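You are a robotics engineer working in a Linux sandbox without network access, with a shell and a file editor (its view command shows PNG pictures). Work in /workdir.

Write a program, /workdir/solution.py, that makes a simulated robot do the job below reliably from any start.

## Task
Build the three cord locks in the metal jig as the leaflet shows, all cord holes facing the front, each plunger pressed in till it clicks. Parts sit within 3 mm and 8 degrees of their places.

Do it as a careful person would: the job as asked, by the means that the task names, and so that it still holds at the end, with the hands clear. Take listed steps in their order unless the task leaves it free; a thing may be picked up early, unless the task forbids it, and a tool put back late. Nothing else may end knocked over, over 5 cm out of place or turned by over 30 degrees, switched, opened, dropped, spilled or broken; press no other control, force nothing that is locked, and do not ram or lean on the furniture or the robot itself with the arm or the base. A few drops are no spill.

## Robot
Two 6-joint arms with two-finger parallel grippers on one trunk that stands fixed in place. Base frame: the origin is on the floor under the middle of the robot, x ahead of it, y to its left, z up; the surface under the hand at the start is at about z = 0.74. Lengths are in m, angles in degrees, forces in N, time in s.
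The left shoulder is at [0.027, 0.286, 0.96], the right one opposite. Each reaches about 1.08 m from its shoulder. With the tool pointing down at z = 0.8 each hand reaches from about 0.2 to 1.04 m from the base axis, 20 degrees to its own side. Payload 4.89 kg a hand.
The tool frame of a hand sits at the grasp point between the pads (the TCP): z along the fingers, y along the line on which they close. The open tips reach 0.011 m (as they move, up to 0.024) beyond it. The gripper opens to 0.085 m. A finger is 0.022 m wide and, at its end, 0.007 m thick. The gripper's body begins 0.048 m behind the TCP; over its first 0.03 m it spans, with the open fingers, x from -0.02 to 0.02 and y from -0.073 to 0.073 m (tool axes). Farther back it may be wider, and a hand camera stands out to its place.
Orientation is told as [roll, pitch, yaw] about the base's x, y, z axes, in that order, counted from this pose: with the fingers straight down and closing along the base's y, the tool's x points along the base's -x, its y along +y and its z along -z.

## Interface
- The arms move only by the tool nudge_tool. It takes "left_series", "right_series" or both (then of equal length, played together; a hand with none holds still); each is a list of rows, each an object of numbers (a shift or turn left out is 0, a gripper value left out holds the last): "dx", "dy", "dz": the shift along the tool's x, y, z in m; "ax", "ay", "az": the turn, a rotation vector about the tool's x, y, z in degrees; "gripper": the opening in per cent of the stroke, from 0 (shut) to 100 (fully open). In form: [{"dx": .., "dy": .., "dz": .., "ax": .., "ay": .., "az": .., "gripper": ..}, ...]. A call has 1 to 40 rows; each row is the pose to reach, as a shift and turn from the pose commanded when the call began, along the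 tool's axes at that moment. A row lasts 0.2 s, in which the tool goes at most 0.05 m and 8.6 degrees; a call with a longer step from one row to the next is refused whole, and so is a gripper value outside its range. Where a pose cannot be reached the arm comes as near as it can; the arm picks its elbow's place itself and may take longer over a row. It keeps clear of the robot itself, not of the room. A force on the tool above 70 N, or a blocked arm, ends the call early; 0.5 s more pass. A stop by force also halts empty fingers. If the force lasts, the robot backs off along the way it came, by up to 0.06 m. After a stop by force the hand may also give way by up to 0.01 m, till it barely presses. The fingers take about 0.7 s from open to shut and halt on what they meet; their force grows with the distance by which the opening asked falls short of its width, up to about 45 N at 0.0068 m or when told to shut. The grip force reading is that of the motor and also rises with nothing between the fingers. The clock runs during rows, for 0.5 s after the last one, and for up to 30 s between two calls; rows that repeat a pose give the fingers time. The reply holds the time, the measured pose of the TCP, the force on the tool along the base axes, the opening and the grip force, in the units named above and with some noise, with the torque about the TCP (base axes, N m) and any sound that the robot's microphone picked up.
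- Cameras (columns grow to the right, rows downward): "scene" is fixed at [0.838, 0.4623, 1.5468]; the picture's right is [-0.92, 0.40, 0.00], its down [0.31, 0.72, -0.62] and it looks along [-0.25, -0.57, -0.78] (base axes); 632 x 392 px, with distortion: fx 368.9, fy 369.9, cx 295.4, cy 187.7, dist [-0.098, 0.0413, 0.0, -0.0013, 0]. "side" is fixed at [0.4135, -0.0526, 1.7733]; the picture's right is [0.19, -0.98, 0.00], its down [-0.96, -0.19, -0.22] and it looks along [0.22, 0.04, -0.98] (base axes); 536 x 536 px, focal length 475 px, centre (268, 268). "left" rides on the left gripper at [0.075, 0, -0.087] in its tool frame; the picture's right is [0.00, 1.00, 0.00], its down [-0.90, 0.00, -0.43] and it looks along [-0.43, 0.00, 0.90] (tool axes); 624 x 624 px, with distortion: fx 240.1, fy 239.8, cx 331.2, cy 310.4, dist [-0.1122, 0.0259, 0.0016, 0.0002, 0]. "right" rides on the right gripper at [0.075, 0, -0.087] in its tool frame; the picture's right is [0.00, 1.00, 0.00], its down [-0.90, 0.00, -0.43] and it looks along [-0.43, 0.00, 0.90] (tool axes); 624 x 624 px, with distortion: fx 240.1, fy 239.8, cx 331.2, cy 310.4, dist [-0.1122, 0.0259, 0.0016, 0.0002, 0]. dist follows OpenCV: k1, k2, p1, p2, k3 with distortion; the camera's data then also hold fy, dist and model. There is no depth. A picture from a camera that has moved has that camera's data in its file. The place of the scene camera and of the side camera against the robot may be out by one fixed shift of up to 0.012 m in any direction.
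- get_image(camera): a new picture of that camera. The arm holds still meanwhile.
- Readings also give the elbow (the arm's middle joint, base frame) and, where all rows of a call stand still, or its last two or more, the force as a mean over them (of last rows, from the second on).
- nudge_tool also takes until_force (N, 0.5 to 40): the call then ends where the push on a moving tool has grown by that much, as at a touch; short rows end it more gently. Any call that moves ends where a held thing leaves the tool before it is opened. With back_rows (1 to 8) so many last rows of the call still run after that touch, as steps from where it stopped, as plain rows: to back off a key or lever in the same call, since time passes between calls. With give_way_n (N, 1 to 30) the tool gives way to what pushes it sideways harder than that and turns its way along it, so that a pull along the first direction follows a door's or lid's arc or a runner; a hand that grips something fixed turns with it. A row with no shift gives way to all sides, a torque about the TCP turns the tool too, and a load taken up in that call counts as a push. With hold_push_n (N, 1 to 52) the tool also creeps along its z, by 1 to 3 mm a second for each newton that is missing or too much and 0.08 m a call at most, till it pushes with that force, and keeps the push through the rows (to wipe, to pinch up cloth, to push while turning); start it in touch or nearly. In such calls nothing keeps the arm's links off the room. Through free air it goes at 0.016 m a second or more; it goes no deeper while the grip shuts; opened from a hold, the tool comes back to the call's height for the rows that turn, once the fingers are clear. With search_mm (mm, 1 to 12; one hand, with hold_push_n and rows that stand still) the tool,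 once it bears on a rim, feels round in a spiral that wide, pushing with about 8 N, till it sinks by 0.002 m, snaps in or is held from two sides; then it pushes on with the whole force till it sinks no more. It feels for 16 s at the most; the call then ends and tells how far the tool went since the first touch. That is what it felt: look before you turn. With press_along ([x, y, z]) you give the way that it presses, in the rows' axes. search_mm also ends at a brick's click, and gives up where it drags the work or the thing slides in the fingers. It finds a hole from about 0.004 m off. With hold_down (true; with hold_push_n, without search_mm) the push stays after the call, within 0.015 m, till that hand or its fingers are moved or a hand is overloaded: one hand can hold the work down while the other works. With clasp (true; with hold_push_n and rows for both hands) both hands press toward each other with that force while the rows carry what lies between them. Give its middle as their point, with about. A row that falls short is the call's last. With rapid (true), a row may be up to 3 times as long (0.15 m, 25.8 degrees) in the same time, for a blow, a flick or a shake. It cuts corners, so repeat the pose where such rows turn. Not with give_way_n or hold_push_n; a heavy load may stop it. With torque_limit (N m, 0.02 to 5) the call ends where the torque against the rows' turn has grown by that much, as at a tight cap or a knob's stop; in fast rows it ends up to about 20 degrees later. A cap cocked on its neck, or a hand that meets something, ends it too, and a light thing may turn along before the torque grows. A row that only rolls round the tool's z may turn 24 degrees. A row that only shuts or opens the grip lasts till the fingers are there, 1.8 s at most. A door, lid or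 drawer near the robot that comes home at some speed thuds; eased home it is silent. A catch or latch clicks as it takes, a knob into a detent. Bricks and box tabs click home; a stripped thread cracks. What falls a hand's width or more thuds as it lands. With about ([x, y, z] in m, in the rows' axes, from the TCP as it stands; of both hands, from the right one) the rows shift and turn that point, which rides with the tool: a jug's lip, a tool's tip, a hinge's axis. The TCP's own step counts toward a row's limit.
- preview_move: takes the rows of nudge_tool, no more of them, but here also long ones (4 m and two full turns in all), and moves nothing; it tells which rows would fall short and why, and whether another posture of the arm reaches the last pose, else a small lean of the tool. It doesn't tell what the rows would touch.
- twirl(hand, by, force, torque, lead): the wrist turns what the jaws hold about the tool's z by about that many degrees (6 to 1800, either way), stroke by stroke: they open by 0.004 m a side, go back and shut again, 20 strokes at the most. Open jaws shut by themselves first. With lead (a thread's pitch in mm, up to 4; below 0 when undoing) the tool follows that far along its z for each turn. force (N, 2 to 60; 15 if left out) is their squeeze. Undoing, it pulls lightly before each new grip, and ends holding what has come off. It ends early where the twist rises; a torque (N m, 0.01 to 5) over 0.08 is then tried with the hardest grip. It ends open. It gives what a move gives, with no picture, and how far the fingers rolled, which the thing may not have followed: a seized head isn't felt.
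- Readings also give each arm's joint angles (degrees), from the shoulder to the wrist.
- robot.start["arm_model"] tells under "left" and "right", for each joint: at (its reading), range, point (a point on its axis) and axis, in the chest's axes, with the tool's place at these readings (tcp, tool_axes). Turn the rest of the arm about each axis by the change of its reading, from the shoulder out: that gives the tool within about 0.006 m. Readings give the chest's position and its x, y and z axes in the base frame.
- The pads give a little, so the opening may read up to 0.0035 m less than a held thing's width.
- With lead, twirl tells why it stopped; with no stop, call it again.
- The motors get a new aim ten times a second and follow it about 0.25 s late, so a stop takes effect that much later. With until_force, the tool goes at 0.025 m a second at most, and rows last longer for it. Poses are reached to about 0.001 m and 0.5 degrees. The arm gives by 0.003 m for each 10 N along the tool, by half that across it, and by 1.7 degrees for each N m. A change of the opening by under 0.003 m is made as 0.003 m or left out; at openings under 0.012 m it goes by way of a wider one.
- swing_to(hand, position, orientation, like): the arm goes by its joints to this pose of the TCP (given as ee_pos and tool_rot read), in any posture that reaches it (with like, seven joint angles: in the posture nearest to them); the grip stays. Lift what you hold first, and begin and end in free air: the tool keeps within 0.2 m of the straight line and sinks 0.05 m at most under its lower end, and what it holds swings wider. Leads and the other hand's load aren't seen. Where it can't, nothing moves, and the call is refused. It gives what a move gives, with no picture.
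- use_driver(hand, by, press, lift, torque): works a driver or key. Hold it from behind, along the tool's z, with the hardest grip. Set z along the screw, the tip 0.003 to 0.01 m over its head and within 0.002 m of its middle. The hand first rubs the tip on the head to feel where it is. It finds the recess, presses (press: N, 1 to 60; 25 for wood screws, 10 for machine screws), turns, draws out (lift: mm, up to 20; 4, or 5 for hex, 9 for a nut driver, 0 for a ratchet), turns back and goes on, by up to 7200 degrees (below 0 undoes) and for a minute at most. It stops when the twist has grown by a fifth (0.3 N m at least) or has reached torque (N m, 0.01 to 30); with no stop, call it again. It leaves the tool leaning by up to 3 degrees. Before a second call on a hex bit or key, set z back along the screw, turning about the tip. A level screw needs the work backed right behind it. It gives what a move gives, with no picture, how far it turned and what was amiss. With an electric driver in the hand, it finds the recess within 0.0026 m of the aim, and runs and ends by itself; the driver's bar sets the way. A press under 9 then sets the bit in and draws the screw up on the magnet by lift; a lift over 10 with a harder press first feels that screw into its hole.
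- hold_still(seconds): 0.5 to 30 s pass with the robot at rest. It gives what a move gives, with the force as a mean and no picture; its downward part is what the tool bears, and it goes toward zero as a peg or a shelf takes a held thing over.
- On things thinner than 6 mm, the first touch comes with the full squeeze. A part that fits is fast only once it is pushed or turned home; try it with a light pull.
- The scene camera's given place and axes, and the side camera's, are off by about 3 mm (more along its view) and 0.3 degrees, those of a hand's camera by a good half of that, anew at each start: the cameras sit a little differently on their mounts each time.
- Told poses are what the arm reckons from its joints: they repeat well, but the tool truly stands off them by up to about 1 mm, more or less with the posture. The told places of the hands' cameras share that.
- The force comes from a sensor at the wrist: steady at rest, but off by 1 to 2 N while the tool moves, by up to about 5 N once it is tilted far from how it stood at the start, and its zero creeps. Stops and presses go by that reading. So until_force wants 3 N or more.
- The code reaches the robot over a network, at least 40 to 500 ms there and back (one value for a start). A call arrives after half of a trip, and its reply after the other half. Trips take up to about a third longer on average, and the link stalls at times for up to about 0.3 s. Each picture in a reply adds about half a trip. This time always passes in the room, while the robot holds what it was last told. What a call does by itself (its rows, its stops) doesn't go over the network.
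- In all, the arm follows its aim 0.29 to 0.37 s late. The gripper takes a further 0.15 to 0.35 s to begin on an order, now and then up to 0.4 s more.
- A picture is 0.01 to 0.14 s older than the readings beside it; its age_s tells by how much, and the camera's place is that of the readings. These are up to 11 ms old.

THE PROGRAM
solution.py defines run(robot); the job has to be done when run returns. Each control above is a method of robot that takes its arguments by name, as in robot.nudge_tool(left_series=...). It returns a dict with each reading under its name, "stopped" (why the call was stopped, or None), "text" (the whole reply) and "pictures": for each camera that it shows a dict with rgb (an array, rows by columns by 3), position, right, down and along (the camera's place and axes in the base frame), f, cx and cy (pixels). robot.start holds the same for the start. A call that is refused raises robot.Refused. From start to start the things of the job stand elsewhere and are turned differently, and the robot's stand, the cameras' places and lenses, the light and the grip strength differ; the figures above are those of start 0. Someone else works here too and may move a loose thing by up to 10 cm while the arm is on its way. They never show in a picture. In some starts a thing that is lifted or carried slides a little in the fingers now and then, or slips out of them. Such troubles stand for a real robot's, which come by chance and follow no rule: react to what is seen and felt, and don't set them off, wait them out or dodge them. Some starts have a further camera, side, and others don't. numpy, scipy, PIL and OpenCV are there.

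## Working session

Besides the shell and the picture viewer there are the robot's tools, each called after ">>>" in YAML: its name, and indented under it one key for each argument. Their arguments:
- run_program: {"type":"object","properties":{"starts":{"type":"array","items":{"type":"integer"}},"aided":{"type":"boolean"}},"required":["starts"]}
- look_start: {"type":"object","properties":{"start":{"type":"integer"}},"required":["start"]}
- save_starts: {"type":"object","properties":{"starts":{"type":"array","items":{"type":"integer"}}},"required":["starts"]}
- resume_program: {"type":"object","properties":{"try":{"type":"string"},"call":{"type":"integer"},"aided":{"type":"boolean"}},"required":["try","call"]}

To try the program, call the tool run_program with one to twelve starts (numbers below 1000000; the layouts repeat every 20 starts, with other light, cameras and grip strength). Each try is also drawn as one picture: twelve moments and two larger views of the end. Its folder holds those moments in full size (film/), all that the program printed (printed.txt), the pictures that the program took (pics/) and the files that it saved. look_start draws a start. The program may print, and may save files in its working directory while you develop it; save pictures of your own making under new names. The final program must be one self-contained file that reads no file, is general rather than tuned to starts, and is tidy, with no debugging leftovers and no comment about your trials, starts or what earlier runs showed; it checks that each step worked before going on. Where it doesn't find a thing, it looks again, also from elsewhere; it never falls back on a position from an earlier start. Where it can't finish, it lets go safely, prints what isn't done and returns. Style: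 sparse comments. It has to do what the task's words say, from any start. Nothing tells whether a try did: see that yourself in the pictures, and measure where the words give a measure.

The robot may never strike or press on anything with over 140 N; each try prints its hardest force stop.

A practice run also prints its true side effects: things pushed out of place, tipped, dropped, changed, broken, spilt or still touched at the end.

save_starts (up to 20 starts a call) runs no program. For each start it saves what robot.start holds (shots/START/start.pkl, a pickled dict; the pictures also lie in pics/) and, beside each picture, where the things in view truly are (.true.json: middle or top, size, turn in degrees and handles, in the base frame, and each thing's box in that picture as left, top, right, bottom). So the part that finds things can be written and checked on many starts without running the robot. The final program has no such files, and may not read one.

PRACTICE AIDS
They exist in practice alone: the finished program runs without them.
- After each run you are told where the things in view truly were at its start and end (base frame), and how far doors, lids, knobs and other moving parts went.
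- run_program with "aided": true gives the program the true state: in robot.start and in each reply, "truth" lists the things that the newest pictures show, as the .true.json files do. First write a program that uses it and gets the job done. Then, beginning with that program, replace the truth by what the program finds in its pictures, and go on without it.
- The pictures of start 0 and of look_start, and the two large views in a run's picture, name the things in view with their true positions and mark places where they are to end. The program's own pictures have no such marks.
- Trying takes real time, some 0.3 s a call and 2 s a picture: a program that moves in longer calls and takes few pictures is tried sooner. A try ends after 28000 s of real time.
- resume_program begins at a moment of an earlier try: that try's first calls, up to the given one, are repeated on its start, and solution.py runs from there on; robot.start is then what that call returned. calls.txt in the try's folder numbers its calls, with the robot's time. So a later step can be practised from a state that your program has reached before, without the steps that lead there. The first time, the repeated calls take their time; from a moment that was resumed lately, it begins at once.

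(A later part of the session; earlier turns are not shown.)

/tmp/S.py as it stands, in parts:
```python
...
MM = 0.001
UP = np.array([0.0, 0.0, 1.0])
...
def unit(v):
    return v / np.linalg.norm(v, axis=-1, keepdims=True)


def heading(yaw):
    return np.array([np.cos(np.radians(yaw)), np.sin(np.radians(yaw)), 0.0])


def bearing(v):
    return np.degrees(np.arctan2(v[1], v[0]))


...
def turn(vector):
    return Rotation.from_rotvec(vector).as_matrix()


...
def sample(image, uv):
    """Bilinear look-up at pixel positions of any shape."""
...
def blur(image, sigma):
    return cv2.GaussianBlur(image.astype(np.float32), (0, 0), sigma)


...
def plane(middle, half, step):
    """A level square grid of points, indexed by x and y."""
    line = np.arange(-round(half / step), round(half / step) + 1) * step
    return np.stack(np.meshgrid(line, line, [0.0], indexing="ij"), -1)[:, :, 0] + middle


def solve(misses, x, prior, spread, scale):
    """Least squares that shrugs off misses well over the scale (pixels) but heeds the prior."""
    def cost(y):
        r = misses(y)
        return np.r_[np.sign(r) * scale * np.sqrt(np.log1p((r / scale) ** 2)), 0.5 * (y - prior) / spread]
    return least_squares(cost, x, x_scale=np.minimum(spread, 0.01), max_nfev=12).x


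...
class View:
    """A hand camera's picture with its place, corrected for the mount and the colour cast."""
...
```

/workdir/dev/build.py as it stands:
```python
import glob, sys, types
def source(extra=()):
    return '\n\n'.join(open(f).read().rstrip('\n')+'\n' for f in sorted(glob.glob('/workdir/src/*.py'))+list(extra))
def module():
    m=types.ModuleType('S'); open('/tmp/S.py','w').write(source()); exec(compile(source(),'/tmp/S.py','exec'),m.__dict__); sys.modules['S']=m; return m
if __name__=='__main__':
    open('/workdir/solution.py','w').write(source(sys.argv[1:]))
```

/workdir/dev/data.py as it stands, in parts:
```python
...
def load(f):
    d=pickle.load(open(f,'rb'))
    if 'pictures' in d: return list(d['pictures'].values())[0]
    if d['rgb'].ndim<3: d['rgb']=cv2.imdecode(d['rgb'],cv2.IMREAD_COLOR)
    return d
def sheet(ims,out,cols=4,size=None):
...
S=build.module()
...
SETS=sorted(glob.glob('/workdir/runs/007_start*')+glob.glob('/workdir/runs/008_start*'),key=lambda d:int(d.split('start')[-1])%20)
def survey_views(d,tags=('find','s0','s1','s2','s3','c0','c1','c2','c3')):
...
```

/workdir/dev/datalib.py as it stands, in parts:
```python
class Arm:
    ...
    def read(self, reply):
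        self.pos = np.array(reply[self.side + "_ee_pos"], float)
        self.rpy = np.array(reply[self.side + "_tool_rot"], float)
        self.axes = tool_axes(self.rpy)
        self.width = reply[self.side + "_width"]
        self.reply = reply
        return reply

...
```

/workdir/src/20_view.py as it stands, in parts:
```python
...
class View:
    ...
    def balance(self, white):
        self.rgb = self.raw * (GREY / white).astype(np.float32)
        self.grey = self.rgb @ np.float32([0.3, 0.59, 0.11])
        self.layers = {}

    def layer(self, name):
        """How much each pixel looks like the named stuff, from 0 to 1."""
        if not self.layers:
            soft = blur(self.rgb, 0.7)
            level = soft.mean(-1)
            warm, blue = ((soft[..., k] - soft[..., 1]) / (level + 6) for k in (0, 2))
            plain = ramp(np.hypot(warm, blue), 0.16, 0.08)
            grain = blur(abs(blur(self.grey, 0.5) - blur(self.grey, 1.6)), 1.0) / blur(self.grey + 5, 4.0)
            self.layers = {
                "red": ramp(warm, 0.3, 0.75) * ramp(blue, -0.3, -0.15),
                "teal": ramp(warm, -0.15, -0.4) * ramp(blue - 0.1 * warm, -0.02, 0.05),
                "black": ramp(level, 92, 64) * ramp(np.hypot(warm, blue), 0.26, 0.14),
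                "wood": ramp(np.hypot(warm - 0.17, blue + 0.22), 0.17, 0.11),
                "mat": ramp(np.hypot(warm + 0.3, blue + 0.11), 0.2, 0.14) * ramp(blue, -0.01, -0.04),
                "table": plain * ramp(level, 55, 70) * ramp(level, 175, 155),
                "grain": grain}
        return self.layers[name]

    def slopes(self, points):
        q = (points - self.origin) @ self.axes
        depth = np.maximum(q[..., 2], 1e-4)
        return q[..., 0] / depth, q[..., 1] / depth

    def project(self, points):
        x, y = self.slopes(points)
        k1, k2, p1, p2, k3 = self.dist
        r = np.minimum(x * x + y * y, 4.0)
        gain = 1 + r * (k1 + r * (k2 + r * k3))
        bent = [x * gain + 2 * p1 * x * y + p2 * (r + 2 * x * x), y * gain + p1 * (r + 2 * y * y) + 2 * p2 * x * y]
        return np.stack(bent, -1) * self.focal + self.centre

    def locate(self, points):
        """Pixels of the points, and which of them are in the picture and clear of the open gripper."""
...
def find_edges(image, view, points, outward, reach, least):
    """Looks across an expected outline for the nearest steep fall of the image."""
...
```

View /workdir/v/a.png

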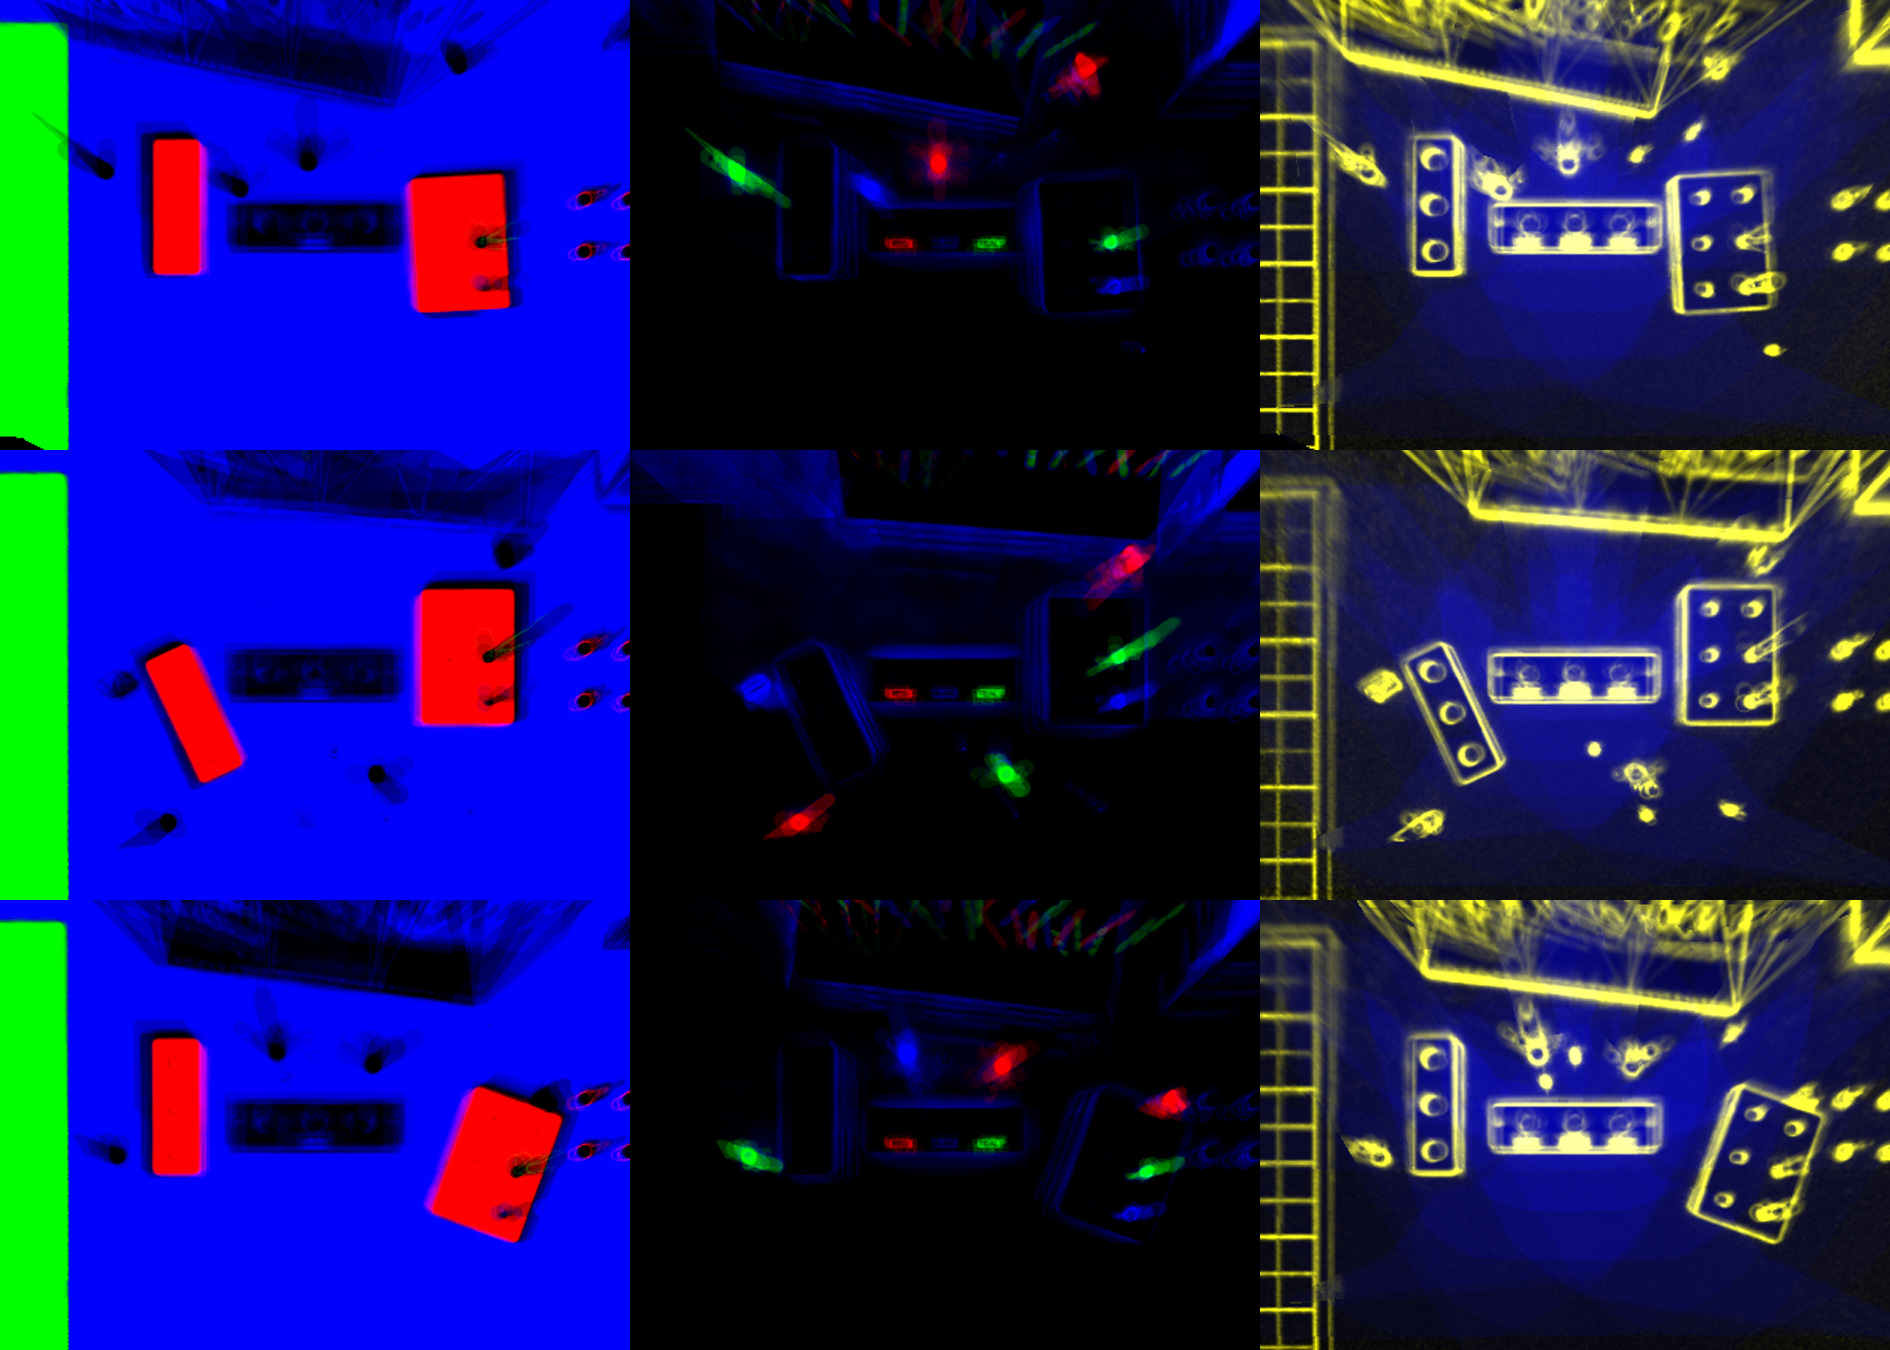

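```bash
cd /workdir && cat > /tmp/a.py <<'EOF'
import sys; sys.path.insert(0,'dev')
from data import *
ims=[]
for f in [f'runs/005_start1/{k}.pkl' for k in 'pre0 grip0 hover0 down0 grip1 hover1 spre sgrip shover stop ppre pgrip'.split()]+[f'runs/006_start1/{k}.pkl' for k in 'phover pdown pend'.split()]:
    p=load(f); v=S.View(p)
    c=np.array([331,335])
    im=v.rgb[c[1]-60:c[1]+60,c[0]-60:c[0]+60][::-1,::-1]
    im=cv2.resize(255*(np.clip(im,0,255)/255)**0.7,(300,300),interpolation=cv2.INTER_CUBIC)
    cv2.putText(im,f[5:8]+f[16:-4],(3,14),0,0.5,(255,255,0)); ims.append(im)
sheet(ims[:30],'v/b.png',5)
EOF
python /tmp/a.py && echo ok
```

```text
ok
```

View /workdir/v/b.png

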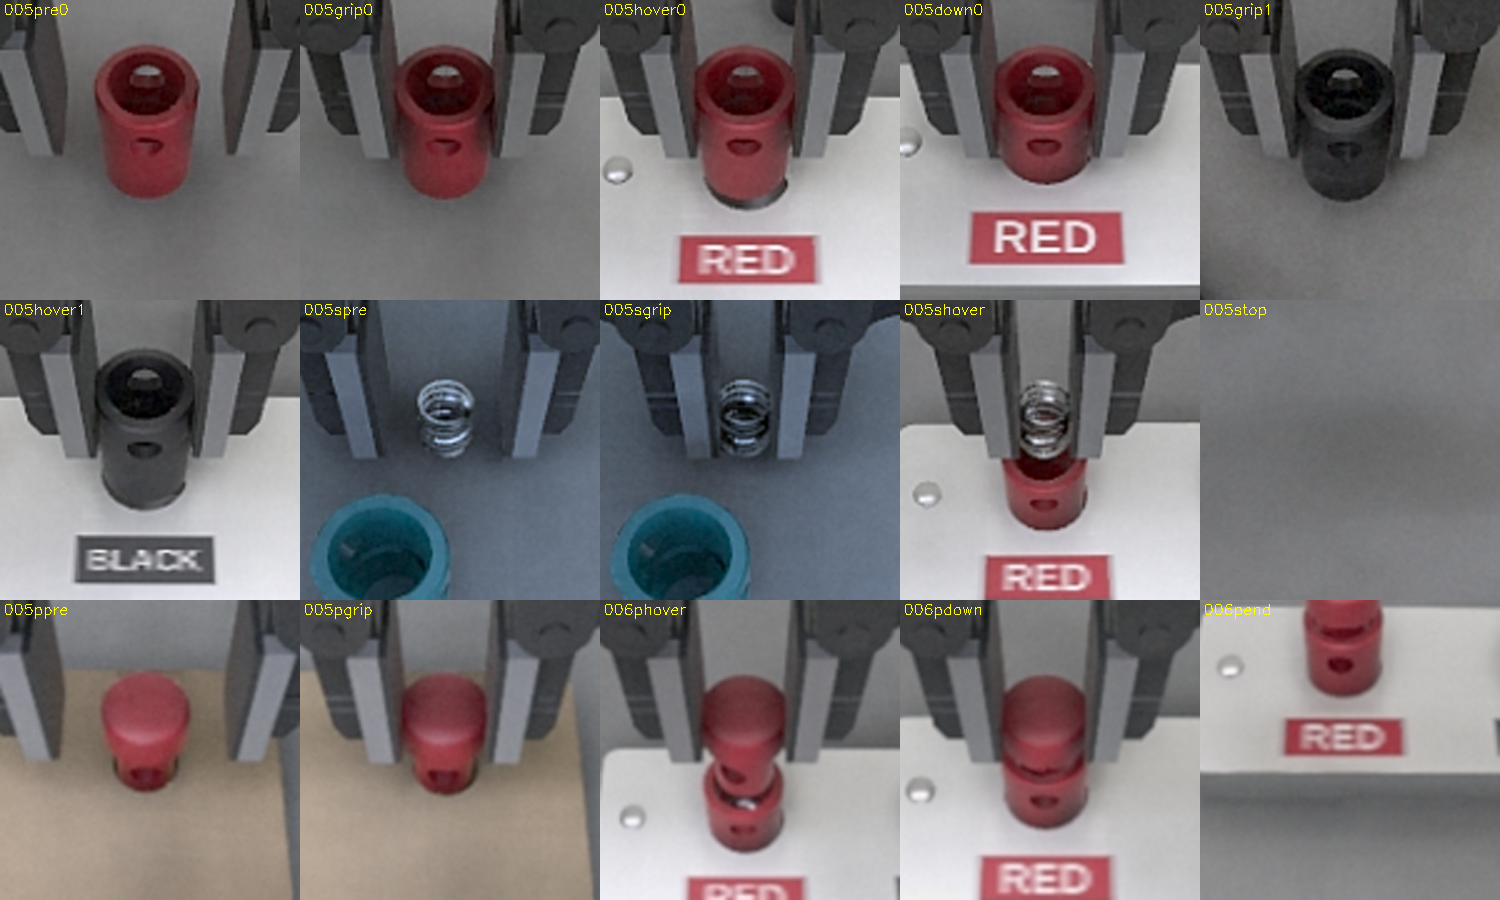

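```bash
cd /workdir && cat > src/40_parts.py <<'EOF'
# ---------------------------------------------------------------- the parts

# Cylinders as (radius, from, to) along the axis, counted from the part's middle.
SHAPES = {"barrel": np.array([(10.5, -16.5, 16.5)]) * MM,
          "plunger": np.array([(7.0, -15.0, 6.0), (9.7, 6.0, 14.5)]) * MM,
          "spring": np.array([(6.0, -7.0, 7.0)]) * MM}
HOLE_LEVEL = {"barrel": 7.5 * MM, "plunger": -6.5 * MM}
BORE_RADIUS = 7.5 * MM
PLUNGER_SLOPE = 8.0


class Part:
    """The axis points to the barrel's mouth or the plunger's head; hole is the cord hole's direction."""

    def __init__(self, kind, colour, centre, axis=UP, hole=None):
        self.kind, self.colour, self.hole = kind, colour, hole
        self.centre, self.axis = np.array(centre, float), unit(np.array(axis, float))
        self.shape = SHAPES[kind]
        self.radius, self.half = self.shape[:, 0].max(), -self.shape[0, 1]
        self.name = f"{colour} {kind}" if colour else kind

    @property
    def tilt(self):
        return np.degrees(np.arccos(np.clip(self.axis[2], -1, 1)))

    @property
    def foot(self):
        return self.centre - self.half * self.axis

    def moved(self, rotation, shift):
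        hole = None if self.hole is None else rotation @ self.hole
        return Part(self.kind, self.colour, rotation @ self.centre + shift, rotation @ self.axis, hole)

    def spokes(self, angles, zero=None):
        """Unit vectors round the axis, counted from the direction nearest to zero."""
        zero = np.eye(3)[abs(self.axis).argmin()] if zero is None else zero
        side = unit(np.cross(self.axis, zero))
        angles = np.radians(angles)[..., None]
        return np.cos(angles) * np.cross(side, self.axis) + np.sin(angles) * side

    def rims(self, count=20):
        spokes = self.spokes(np.arange(count) * 360 / count)
        return [np.concatenate([self.centre + r * spokes + h * self.axis for h in ends]) for r, *ends in self.shape]

    def outline(self, view):
        """Points of the part on its outline in that view, and their outward directions."""
        eye, points, outward, owner = view.origin - self.centre, [], [], []
        for index, (radius, low, high) in enumerate(self.shape):
            graze = np.degrees(np.arccos(min(1.0, radius / np.linalg.norm(np.cross(eye, self.axis)))))
            levels = np.arange(low + 1.5 * MM, high - 1 * MM, 1.5 * MM)
            for spoke in self.spokes(np.array([graze, -graze]), eye):
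                points += list(radius * spoke + levels[:, None] * self.axis)
                outward += [spoke] * len(levels)
            angles = np.arange(-175.0, 180, 10)
            for level, way in ((low, -self.axis), (high, self.axis)):
                facing = (eye - level * self.axis) @ way > 0
                for spoke in self.spokes(angles[(abs(angles) > graze) == facing], eye):
                    tangent = np.cross(self.axis, spoke)
                    normal = unit(np.cross(tangent, eye))
                    points.append(radius * spoke + level * self.axis)
                    outward.append(normal * np.sign(normal @ (spoke + way)))
            owner += [index] * (len(points) - len(owner))
        points, outward = self.centre + np.array(points), np.array(outward)
        hulls = [cv2.convexHull(view.project(rim).astype(np.float32)) for rim in self.rims()]
        bare = [all(k == index or cv2.pointPolygonTest(hull, tuple(uv), True) < -1 for k, hull in enumerate(hulls))
                for index, uv in zip(owner, view.project(points))]
        return points[bare], outward[bare]


def attitudes(kind, colour, spot, floors):
    """The ways in which such a part can rest at a spot on any of these floors."""
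    part = Part(kind, colour, spot)
    for floor in floors:
        for axis in [UP, -UP] if kind == "plunger" else [UP]:
            yield Part(kind, colour, [*spot[:2], floor + part.half], axis)
        slope = np.radians(PLUNGER_SLOPE) if kind == "plunger" else 0.0
        for yaw in range(0, 360 if kind == "plunger" else 180, 20):
            axis = np.cos(slope) * heading(yaw) + np.sin(slope) * UP
            yield Part(kind, colour, [*spot[:2], floor + part.shape[0, 0] + part.half * np.sin(slope)], axis)


def match_shape(views, guesses, layer, slack):
    """Slides each guess over the level plane; gives the one whose outline best holds the layer's patch."""
    step, size = 1 * MM, 50
    middle = np.mean([guess.centre for guess in guesses], 0)
    grid = plane(middle, size * step + slack, step)
    patches = []
    for view in views:
        uv, seen = view.locate(grid)
        ray = unit(view.origin - middle)
        if ray[2] > 0.45 and view.locate(plane(middle, 8 * MM, 8 * MM))[1].all():
            patches.append((view, np.float32((2 * sample(view.layer(layer), uv) - 1) * seen * ray[2])))
    best = 0.0, None
    for guess in guesses if patches else []:
        gain = 0.0
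        for view, patch in patches:
            shadow = np.zeros((2 * size + 1,) * 2, np.uint8)
            for rim in guess.rims():
                ray = rim - view.origin
                flat = view.origin + ray * (middle[2] - view.origin[2]) / ray[:, 2:]
                corners = np.int32(np.round(16 * ((flat - middle)[:, 1::-1] / step + size)))
                cv2.fillConvexPoly(shadow, cv2.convexHull(corners), 1, shift=4)
            gain = gain + cv2.matchTemplate(patch, np.float32(shadow), cv2.TM_CCORR)
        at = np.unravel_index(gain.argmax(), gain.shape)
        if gain[at] > best[0]:
            best = gain[at], guess.moved(np.eye(3), np.r_[np.array(at) * step - slack, 0])
    return best[1]


def fit_outline(views, part, spread, visible=lambda view, points: view.locate(points)[1], axes=np.eye(3)):
    """Refines a barrel's or plunger's pose on its edges; spread is the doubt along and about the axes."""
    def posed(x):
        rotation = turn(axes @ x[3:])
        return rotation, part.centre + axes @ x[:3] - rotation @ part.centre

    def misses(x):
        rotation, shift = posed(x)
        return np.concatenate([((view.project(points @ rotation.T + shift) - found) * normal).sum(1)
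                               for view, points, found, normal in marks])

    x = np.zeros(6)
    for reach in (6, 4, 3, 2):
        rotation, shift = posed(x)
        marks, expected = [], 0
        for view in views:
            points, outward = part.moved(rotation, shift).outline(view)
            found, normal, clear = find_edges(view.tint(part.colour), view, points, outward, reach, 6)
            seen = visible(view, points)
            use = clear & seen
            marks.append((view, ((points - shift) @ rotation)[use], found[use], normal[use]))
            expected += seen.sum()
        x = solve(misses, x, 0.0, spread, reach / 4)
    return part.moved(*posed(x)), (abs(misses(x)) < 1.2).sum() / max(expected, 20)
EOF
python - <<'EOF'
s=open('/workdir/src/20_view.py').read()
s=s.replace('''    def slopes(self''','''    def tint(self, colour):
        """A linear blend of the channels in which parts of that colour are bright."""
        weights = {"red": (1, -1, 0), "teal": (-1, -0.3, 1.3), "black": (-0.3, -0.59, -0.11)}[colour]
        if colour + " tint" not in self.layers:
            self.layers[colour + " tint"] = blur(self.rgb @ np.float32(weights), 0.6)
        return self.layers[colour + " tint"]

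    def slopes(self''').replace('''        if not self.layers:
''','''        if name not in self.layers:
''').replace('''            self.layers = {
                "red"''','''            self.layers |= {
                "red"''')
open('/workdir/src/20_view.py','w').write(s)
EOF
cat >> dev/data.py <<'EOF'
def true_part(t):
    n=t['name'].split(); kind=n[-1]; col=n[0] if kind!='spring' else None
    return kind,col,np.array(t['centre']),t['tilt'],t['yaw']
EOF
cat > /tmp/a.py <<'EOF'
import sys; sys.path.insert(0,'dev')
from data import *
import time
for d in SETS[::3]+[SETS[8]]:
    jig,vs,T=survey_views(d,('s0','s1','s2','s3','c0','c3'))
    for t in T:
        if 'cord' not in t['name'] or 'spring' in t['name']: continue
        kind,col,c,tilt,yaw=true_part(t)
        t0=time.time()
        spot=c+np.random.randn(3)*0.003
        p=S.match_shape(vs,[g for k in ('barrel','plunger') for g in S.attitudes(k,col,spot,(0.74,0.748))],col,0.012); t1=time.time()
        use=[v for v in vs if v.locate(p.centre)[1]]
        q,sh=S.fit_outline(use,p,np.r_[[.005]*3,[.2]*3])
        print(d[-2:],col,kind,tilt,yaw,'|',p.kind==kind,round(p.tilt),(p.centre-c)*1e3,'|',(q.centre-c)*1e3,'%.1f %.0f %.2f'%(q.tilt,S.bearing(q.axis),sh),len(use),'%.1f %.1f'%(t1-t0,time.time()-t1))
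EOF
python /tmp/a.py
```

```text
20 red barrel 0 4.0 | True 0 [-0.61  0.44  0.5 ] | [-0.8   0.83  1.26] 1.4 -125 0.99 5 0.4 0.1
20 black barrel 0 -96.0 | True 0 [-0.5  -0.23  0.5 ] | [-0.1   0.1   0.27] 2.0 -167 0.91 7 0.5 0.2
20 teal barrel 0 24.0 | True 0 [-0.37 -0.28  0.5 ] | [-0.51 -0.23  0.55] 0.7 18 0.89 8 0.5 0.2
20 red plunger 0 -84.0 | True 0 [ 0.39 -0.16  0.  ] | [ 0.53 -0.66  1.32] 3.0 136 0.96 5 0.3 0.2
20 black plunger 0 -84.0 | True 0 [ 1.11 -1.57  0.  ] | [ 0.88 -1.76 -1.4 ] 4.8 114 0.92 4 0.2 0.1
20 teal plunger 0 -84.0 | True 0 [ 0.68 -1.78  0.  ] | [ 1.36 -1.15 -0.67] 3.0 116 0.94 5 0.3 0.2
43 red barrel 0 151.0 | True 0 [-0.78  0.1   0.5 ] | [-0.43  0.89  0.34] 1.4 -13 0.70 7 0.5 0.2
43 black barrel 0 70.0 | True 0 [-0.72  0.92  0.5 ] | [ 0.06  0.95 -0.89] 2.2 162 0.78 10 0.6 0.3
43 teal barrel 0 97.0 | True 0 [-1.44 -0.12  0.5 ] | [-0.75  0.57  0.6 ] 0.7 94 0.80 9 0.5 0.2
43 red plunger 0 -59.0 | True 0 [-1.55  0.1   0.  ] | [-0.86  0.33 -0.82] 2.9 -164 0.80 5 0.2 0.2
43 black plunger 0 -59.0 | True 0 [-2.68  0.3   0.  ] | [-2.11 -0.71 -1.47] 5.2 130 0.74 5 0.3 0.2
43 teal plunger 0 -59.0 | True 0 [-1.94  1.07  0.  ] | [-1.26  0.37 -1.41] 9.1 174 0.71 5 0.2 0.2
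26 red barrel 0 97.0 | True 0 [-0.77 -0.37  0.5 ] | [-1.19 -0.22  0.42] 0.5 25 0.94 7 0.6 0.2
26 black barrel 0 169.0 | True 0 [ 0.35 -1.3   0.5 ] | [-0.44 -0.7  -2.19] 3.0 -12 0.66 8 0.4 0.2
26 teal barrel 0 178.0 | True 0 [-0.61  0.16  0.5 ] | [-0.56  0.72  1.52] 1.3 152 0.93 9 0.6 0.2
26 red plunger 82 -135.0 | True 82 [ 1.08 -1.07  0.09] | [ 0.55 -0.12  1.16] 83.0 10 0.92 5 0.3 0.2
26 black plunger 0 -87.0 | True 0 [-0.52 -0.61  0.  ] | [ 0.16 -0.86 -0.34] 4.8 115 0.82 4 0.2 0.1
26 teal plunger 0 -87.0 | True 0 [0.02 0.13 0.  ] | [-0.16  0.4   1.09] 1.7 155 0.93 5 0.3 0.2
29 red barrel 0 -143.0 | True 0 [0.09 0.55 0.5 ] | [0.56 0.09 1.46] 0.9 -35 0.85 8 0.6 0.2
29 black barrel 0 77.0 | True 0 [ 1.38 -1.78  0.5 ] | [ 0.65 -0.15  1.16] 2.9 108 0.84 5 0.3 0.1
29 teal barrel 0 -102.0 | True 0 [-0.18 -0.47  0.5 ] | [ 0.51 -0.93  1.67] 1.4 60 0.82 7 0.4 0.2
29 red plunger 82 64.0 | True 82 [-0.49  0.73  0.09] | [-0.81  1.13  1.37] 84.6 -61 1.00 5 0.3 0.2
29 black plunger 0 -88.0 | True 0 [-0.59 -0.78  0.  ] | [-0.02 -0.45 -1.15] 5.2 99 0.92 3 0.2 0.1
29 teal plunger 0 -88.0 | True 0 [ 0.06 -0.92  0.  ] | [-0.11 -0.26  0.59] 3.9 101 0.90 4 0.2 0.1
32 red barrel 0 -147.0 | True 0 [-0.03  0.39  0.5 ] | [-0.25 -0.1   1.98] 0.8 178 1.00 9 0.6 0.2
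32 black barrel 0 -60.0 | True 0 [-1.06 -0.44  0.5 ] | [-0.37 -0.67  1.13] 1.1 168 0.91 11 0.6 0.3
32 teal barrel 0 27.0 | True 0 [-1.21 -0.38  0.5 ] | [-0.76 -0.55  1.96] 0.4 -123 0.99 2 0.1 0.1
32 red plunger 0 -98.0 | True 0 [-1.43  0.14  0.  ] | [-0.74  0.18  0.68] 4.8 165 0.92 4 0.2 0.1
32 black plunger 0 -98.0 | True 0 [-0.38 -0.57  0.  ] | [ 0.08 -0.81 -0.71] 2.7 143 0.81 5 0.2 0.1
32 teal plunger 0 -98.0 | True 0 [-1.18 -1.8   0.  ] | [-0.18 -0.26  0.51] 2.7 166 0.84 5 0.2 0.2
35 red barrel 0 -66.0 | True 0 [-0.6  -0.04  0.5 ] | [ 0.15 -0.74  1.42] 0.5 -40 1.00 4 0.3 0.1
35 black barrel 90 -148.0 | True 90 [ 0.19 -0.92  0.5 ] | [ 0.32 -0.5   0.68] 90.0 122 0.97 5 0.3 0.1
35 teal barrel 0 2.0 | True 0 [0.14 0.43 0.5 ] | [0.26 0.47 1.09] 0.2 -162 0.90 7 0.3 0.1
35 red plunger 82 -28.0 | True 82 [0.74 0.75 0.09] | [-0.17  0.58  0.97] 79.9 -155 0.98 5 0.2 0.2
35 black plunger 0 -90.0 | True 0 [0.48 0.92 0.  ] | [ 0.7   0.54 -0.42] 3.0 123 0.87 5 0.2 0.2
35 teal plunger 0 -90.0 | True 0 [0.71 1.55 0.  ] | [ 0.43  0.92 -0.09] 2.5 127 0.95 5 0.2 0.2
38 red barrel 0 82.0 | True 0 [-0.42 -0.55  0.5 ] | [-0.13 -0.46  0.86] 0.1 5 0.90 8 0.6 0.2
38 black barrel 0 -76.0 | True 0 [-1.07 -0.25  0.5 ] | [-1.2   0.1   0.33] 1.2 177 0.97 10 0.5 0.2
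38 teal barrel 0 118.0 | True 0 [-0.56 -0.39  0.5 ] | [-0.81 -0.53  0.93] 0.5 77 0.89 5 0.2 0.1
38 red plunger 82 54.0 | True 82 [ 0.59 -0.35  0.09] | [-0.46  0.16  0.98] 83.3 -70 0.97 6 0.2 0.2
38 black plunger 0 -85.0 | True 0 [ 0.37 -1.25  0.  ] | [ 0.23 -0.99 -1.21] 1.8 82 0.84 4 0.2 0.1
38 teal plunger 0 -85.0 | True 0 [ 0.19 -0.61  0.  ] | [ 1.55 -1.4  -1.12] 6.4 111 0.94 5 0.3 0.2
28 red barrel 0 153.0 | True 0 [ 0.22 -0.12  0.5 ] | [-0.66 -0.28  2.45] 1.1 -175 0.99 8 0.5 0.2
28 black barrel 90 148.0 | True 90 [-0.46 -0.97  0.5 ] | [-0.61 -1.09  0.99] 91.0 58 0.99 3 0.2 0.1
28 teal barrel 0 79.0 | True 0 [-0.66 -0.36  0.5 ] | [-0.7  -0.79  1.58] 0.7 -3 0.97 5 0.3 0.1
28 red plunger 82 -104.0 | True 82 [-1.19 -0.71  0.09] | [-1.46  0.1   1.93] 81.1 44 0.94 6 0.3 0.2
28 black plunger 0 -65.0 | True 0 [-0.14  0.88  0.  ] | [-0.04 -1.24 -1.59] 8.1 96 0.99 2 0.1 0.1
28 teal plunger 0 -65.0 | True 0 [-0.13 -0.31  0.  ] | [-0.27 -0.58  0.82] 5.2 113 0.94 3 0.2 0.1
```

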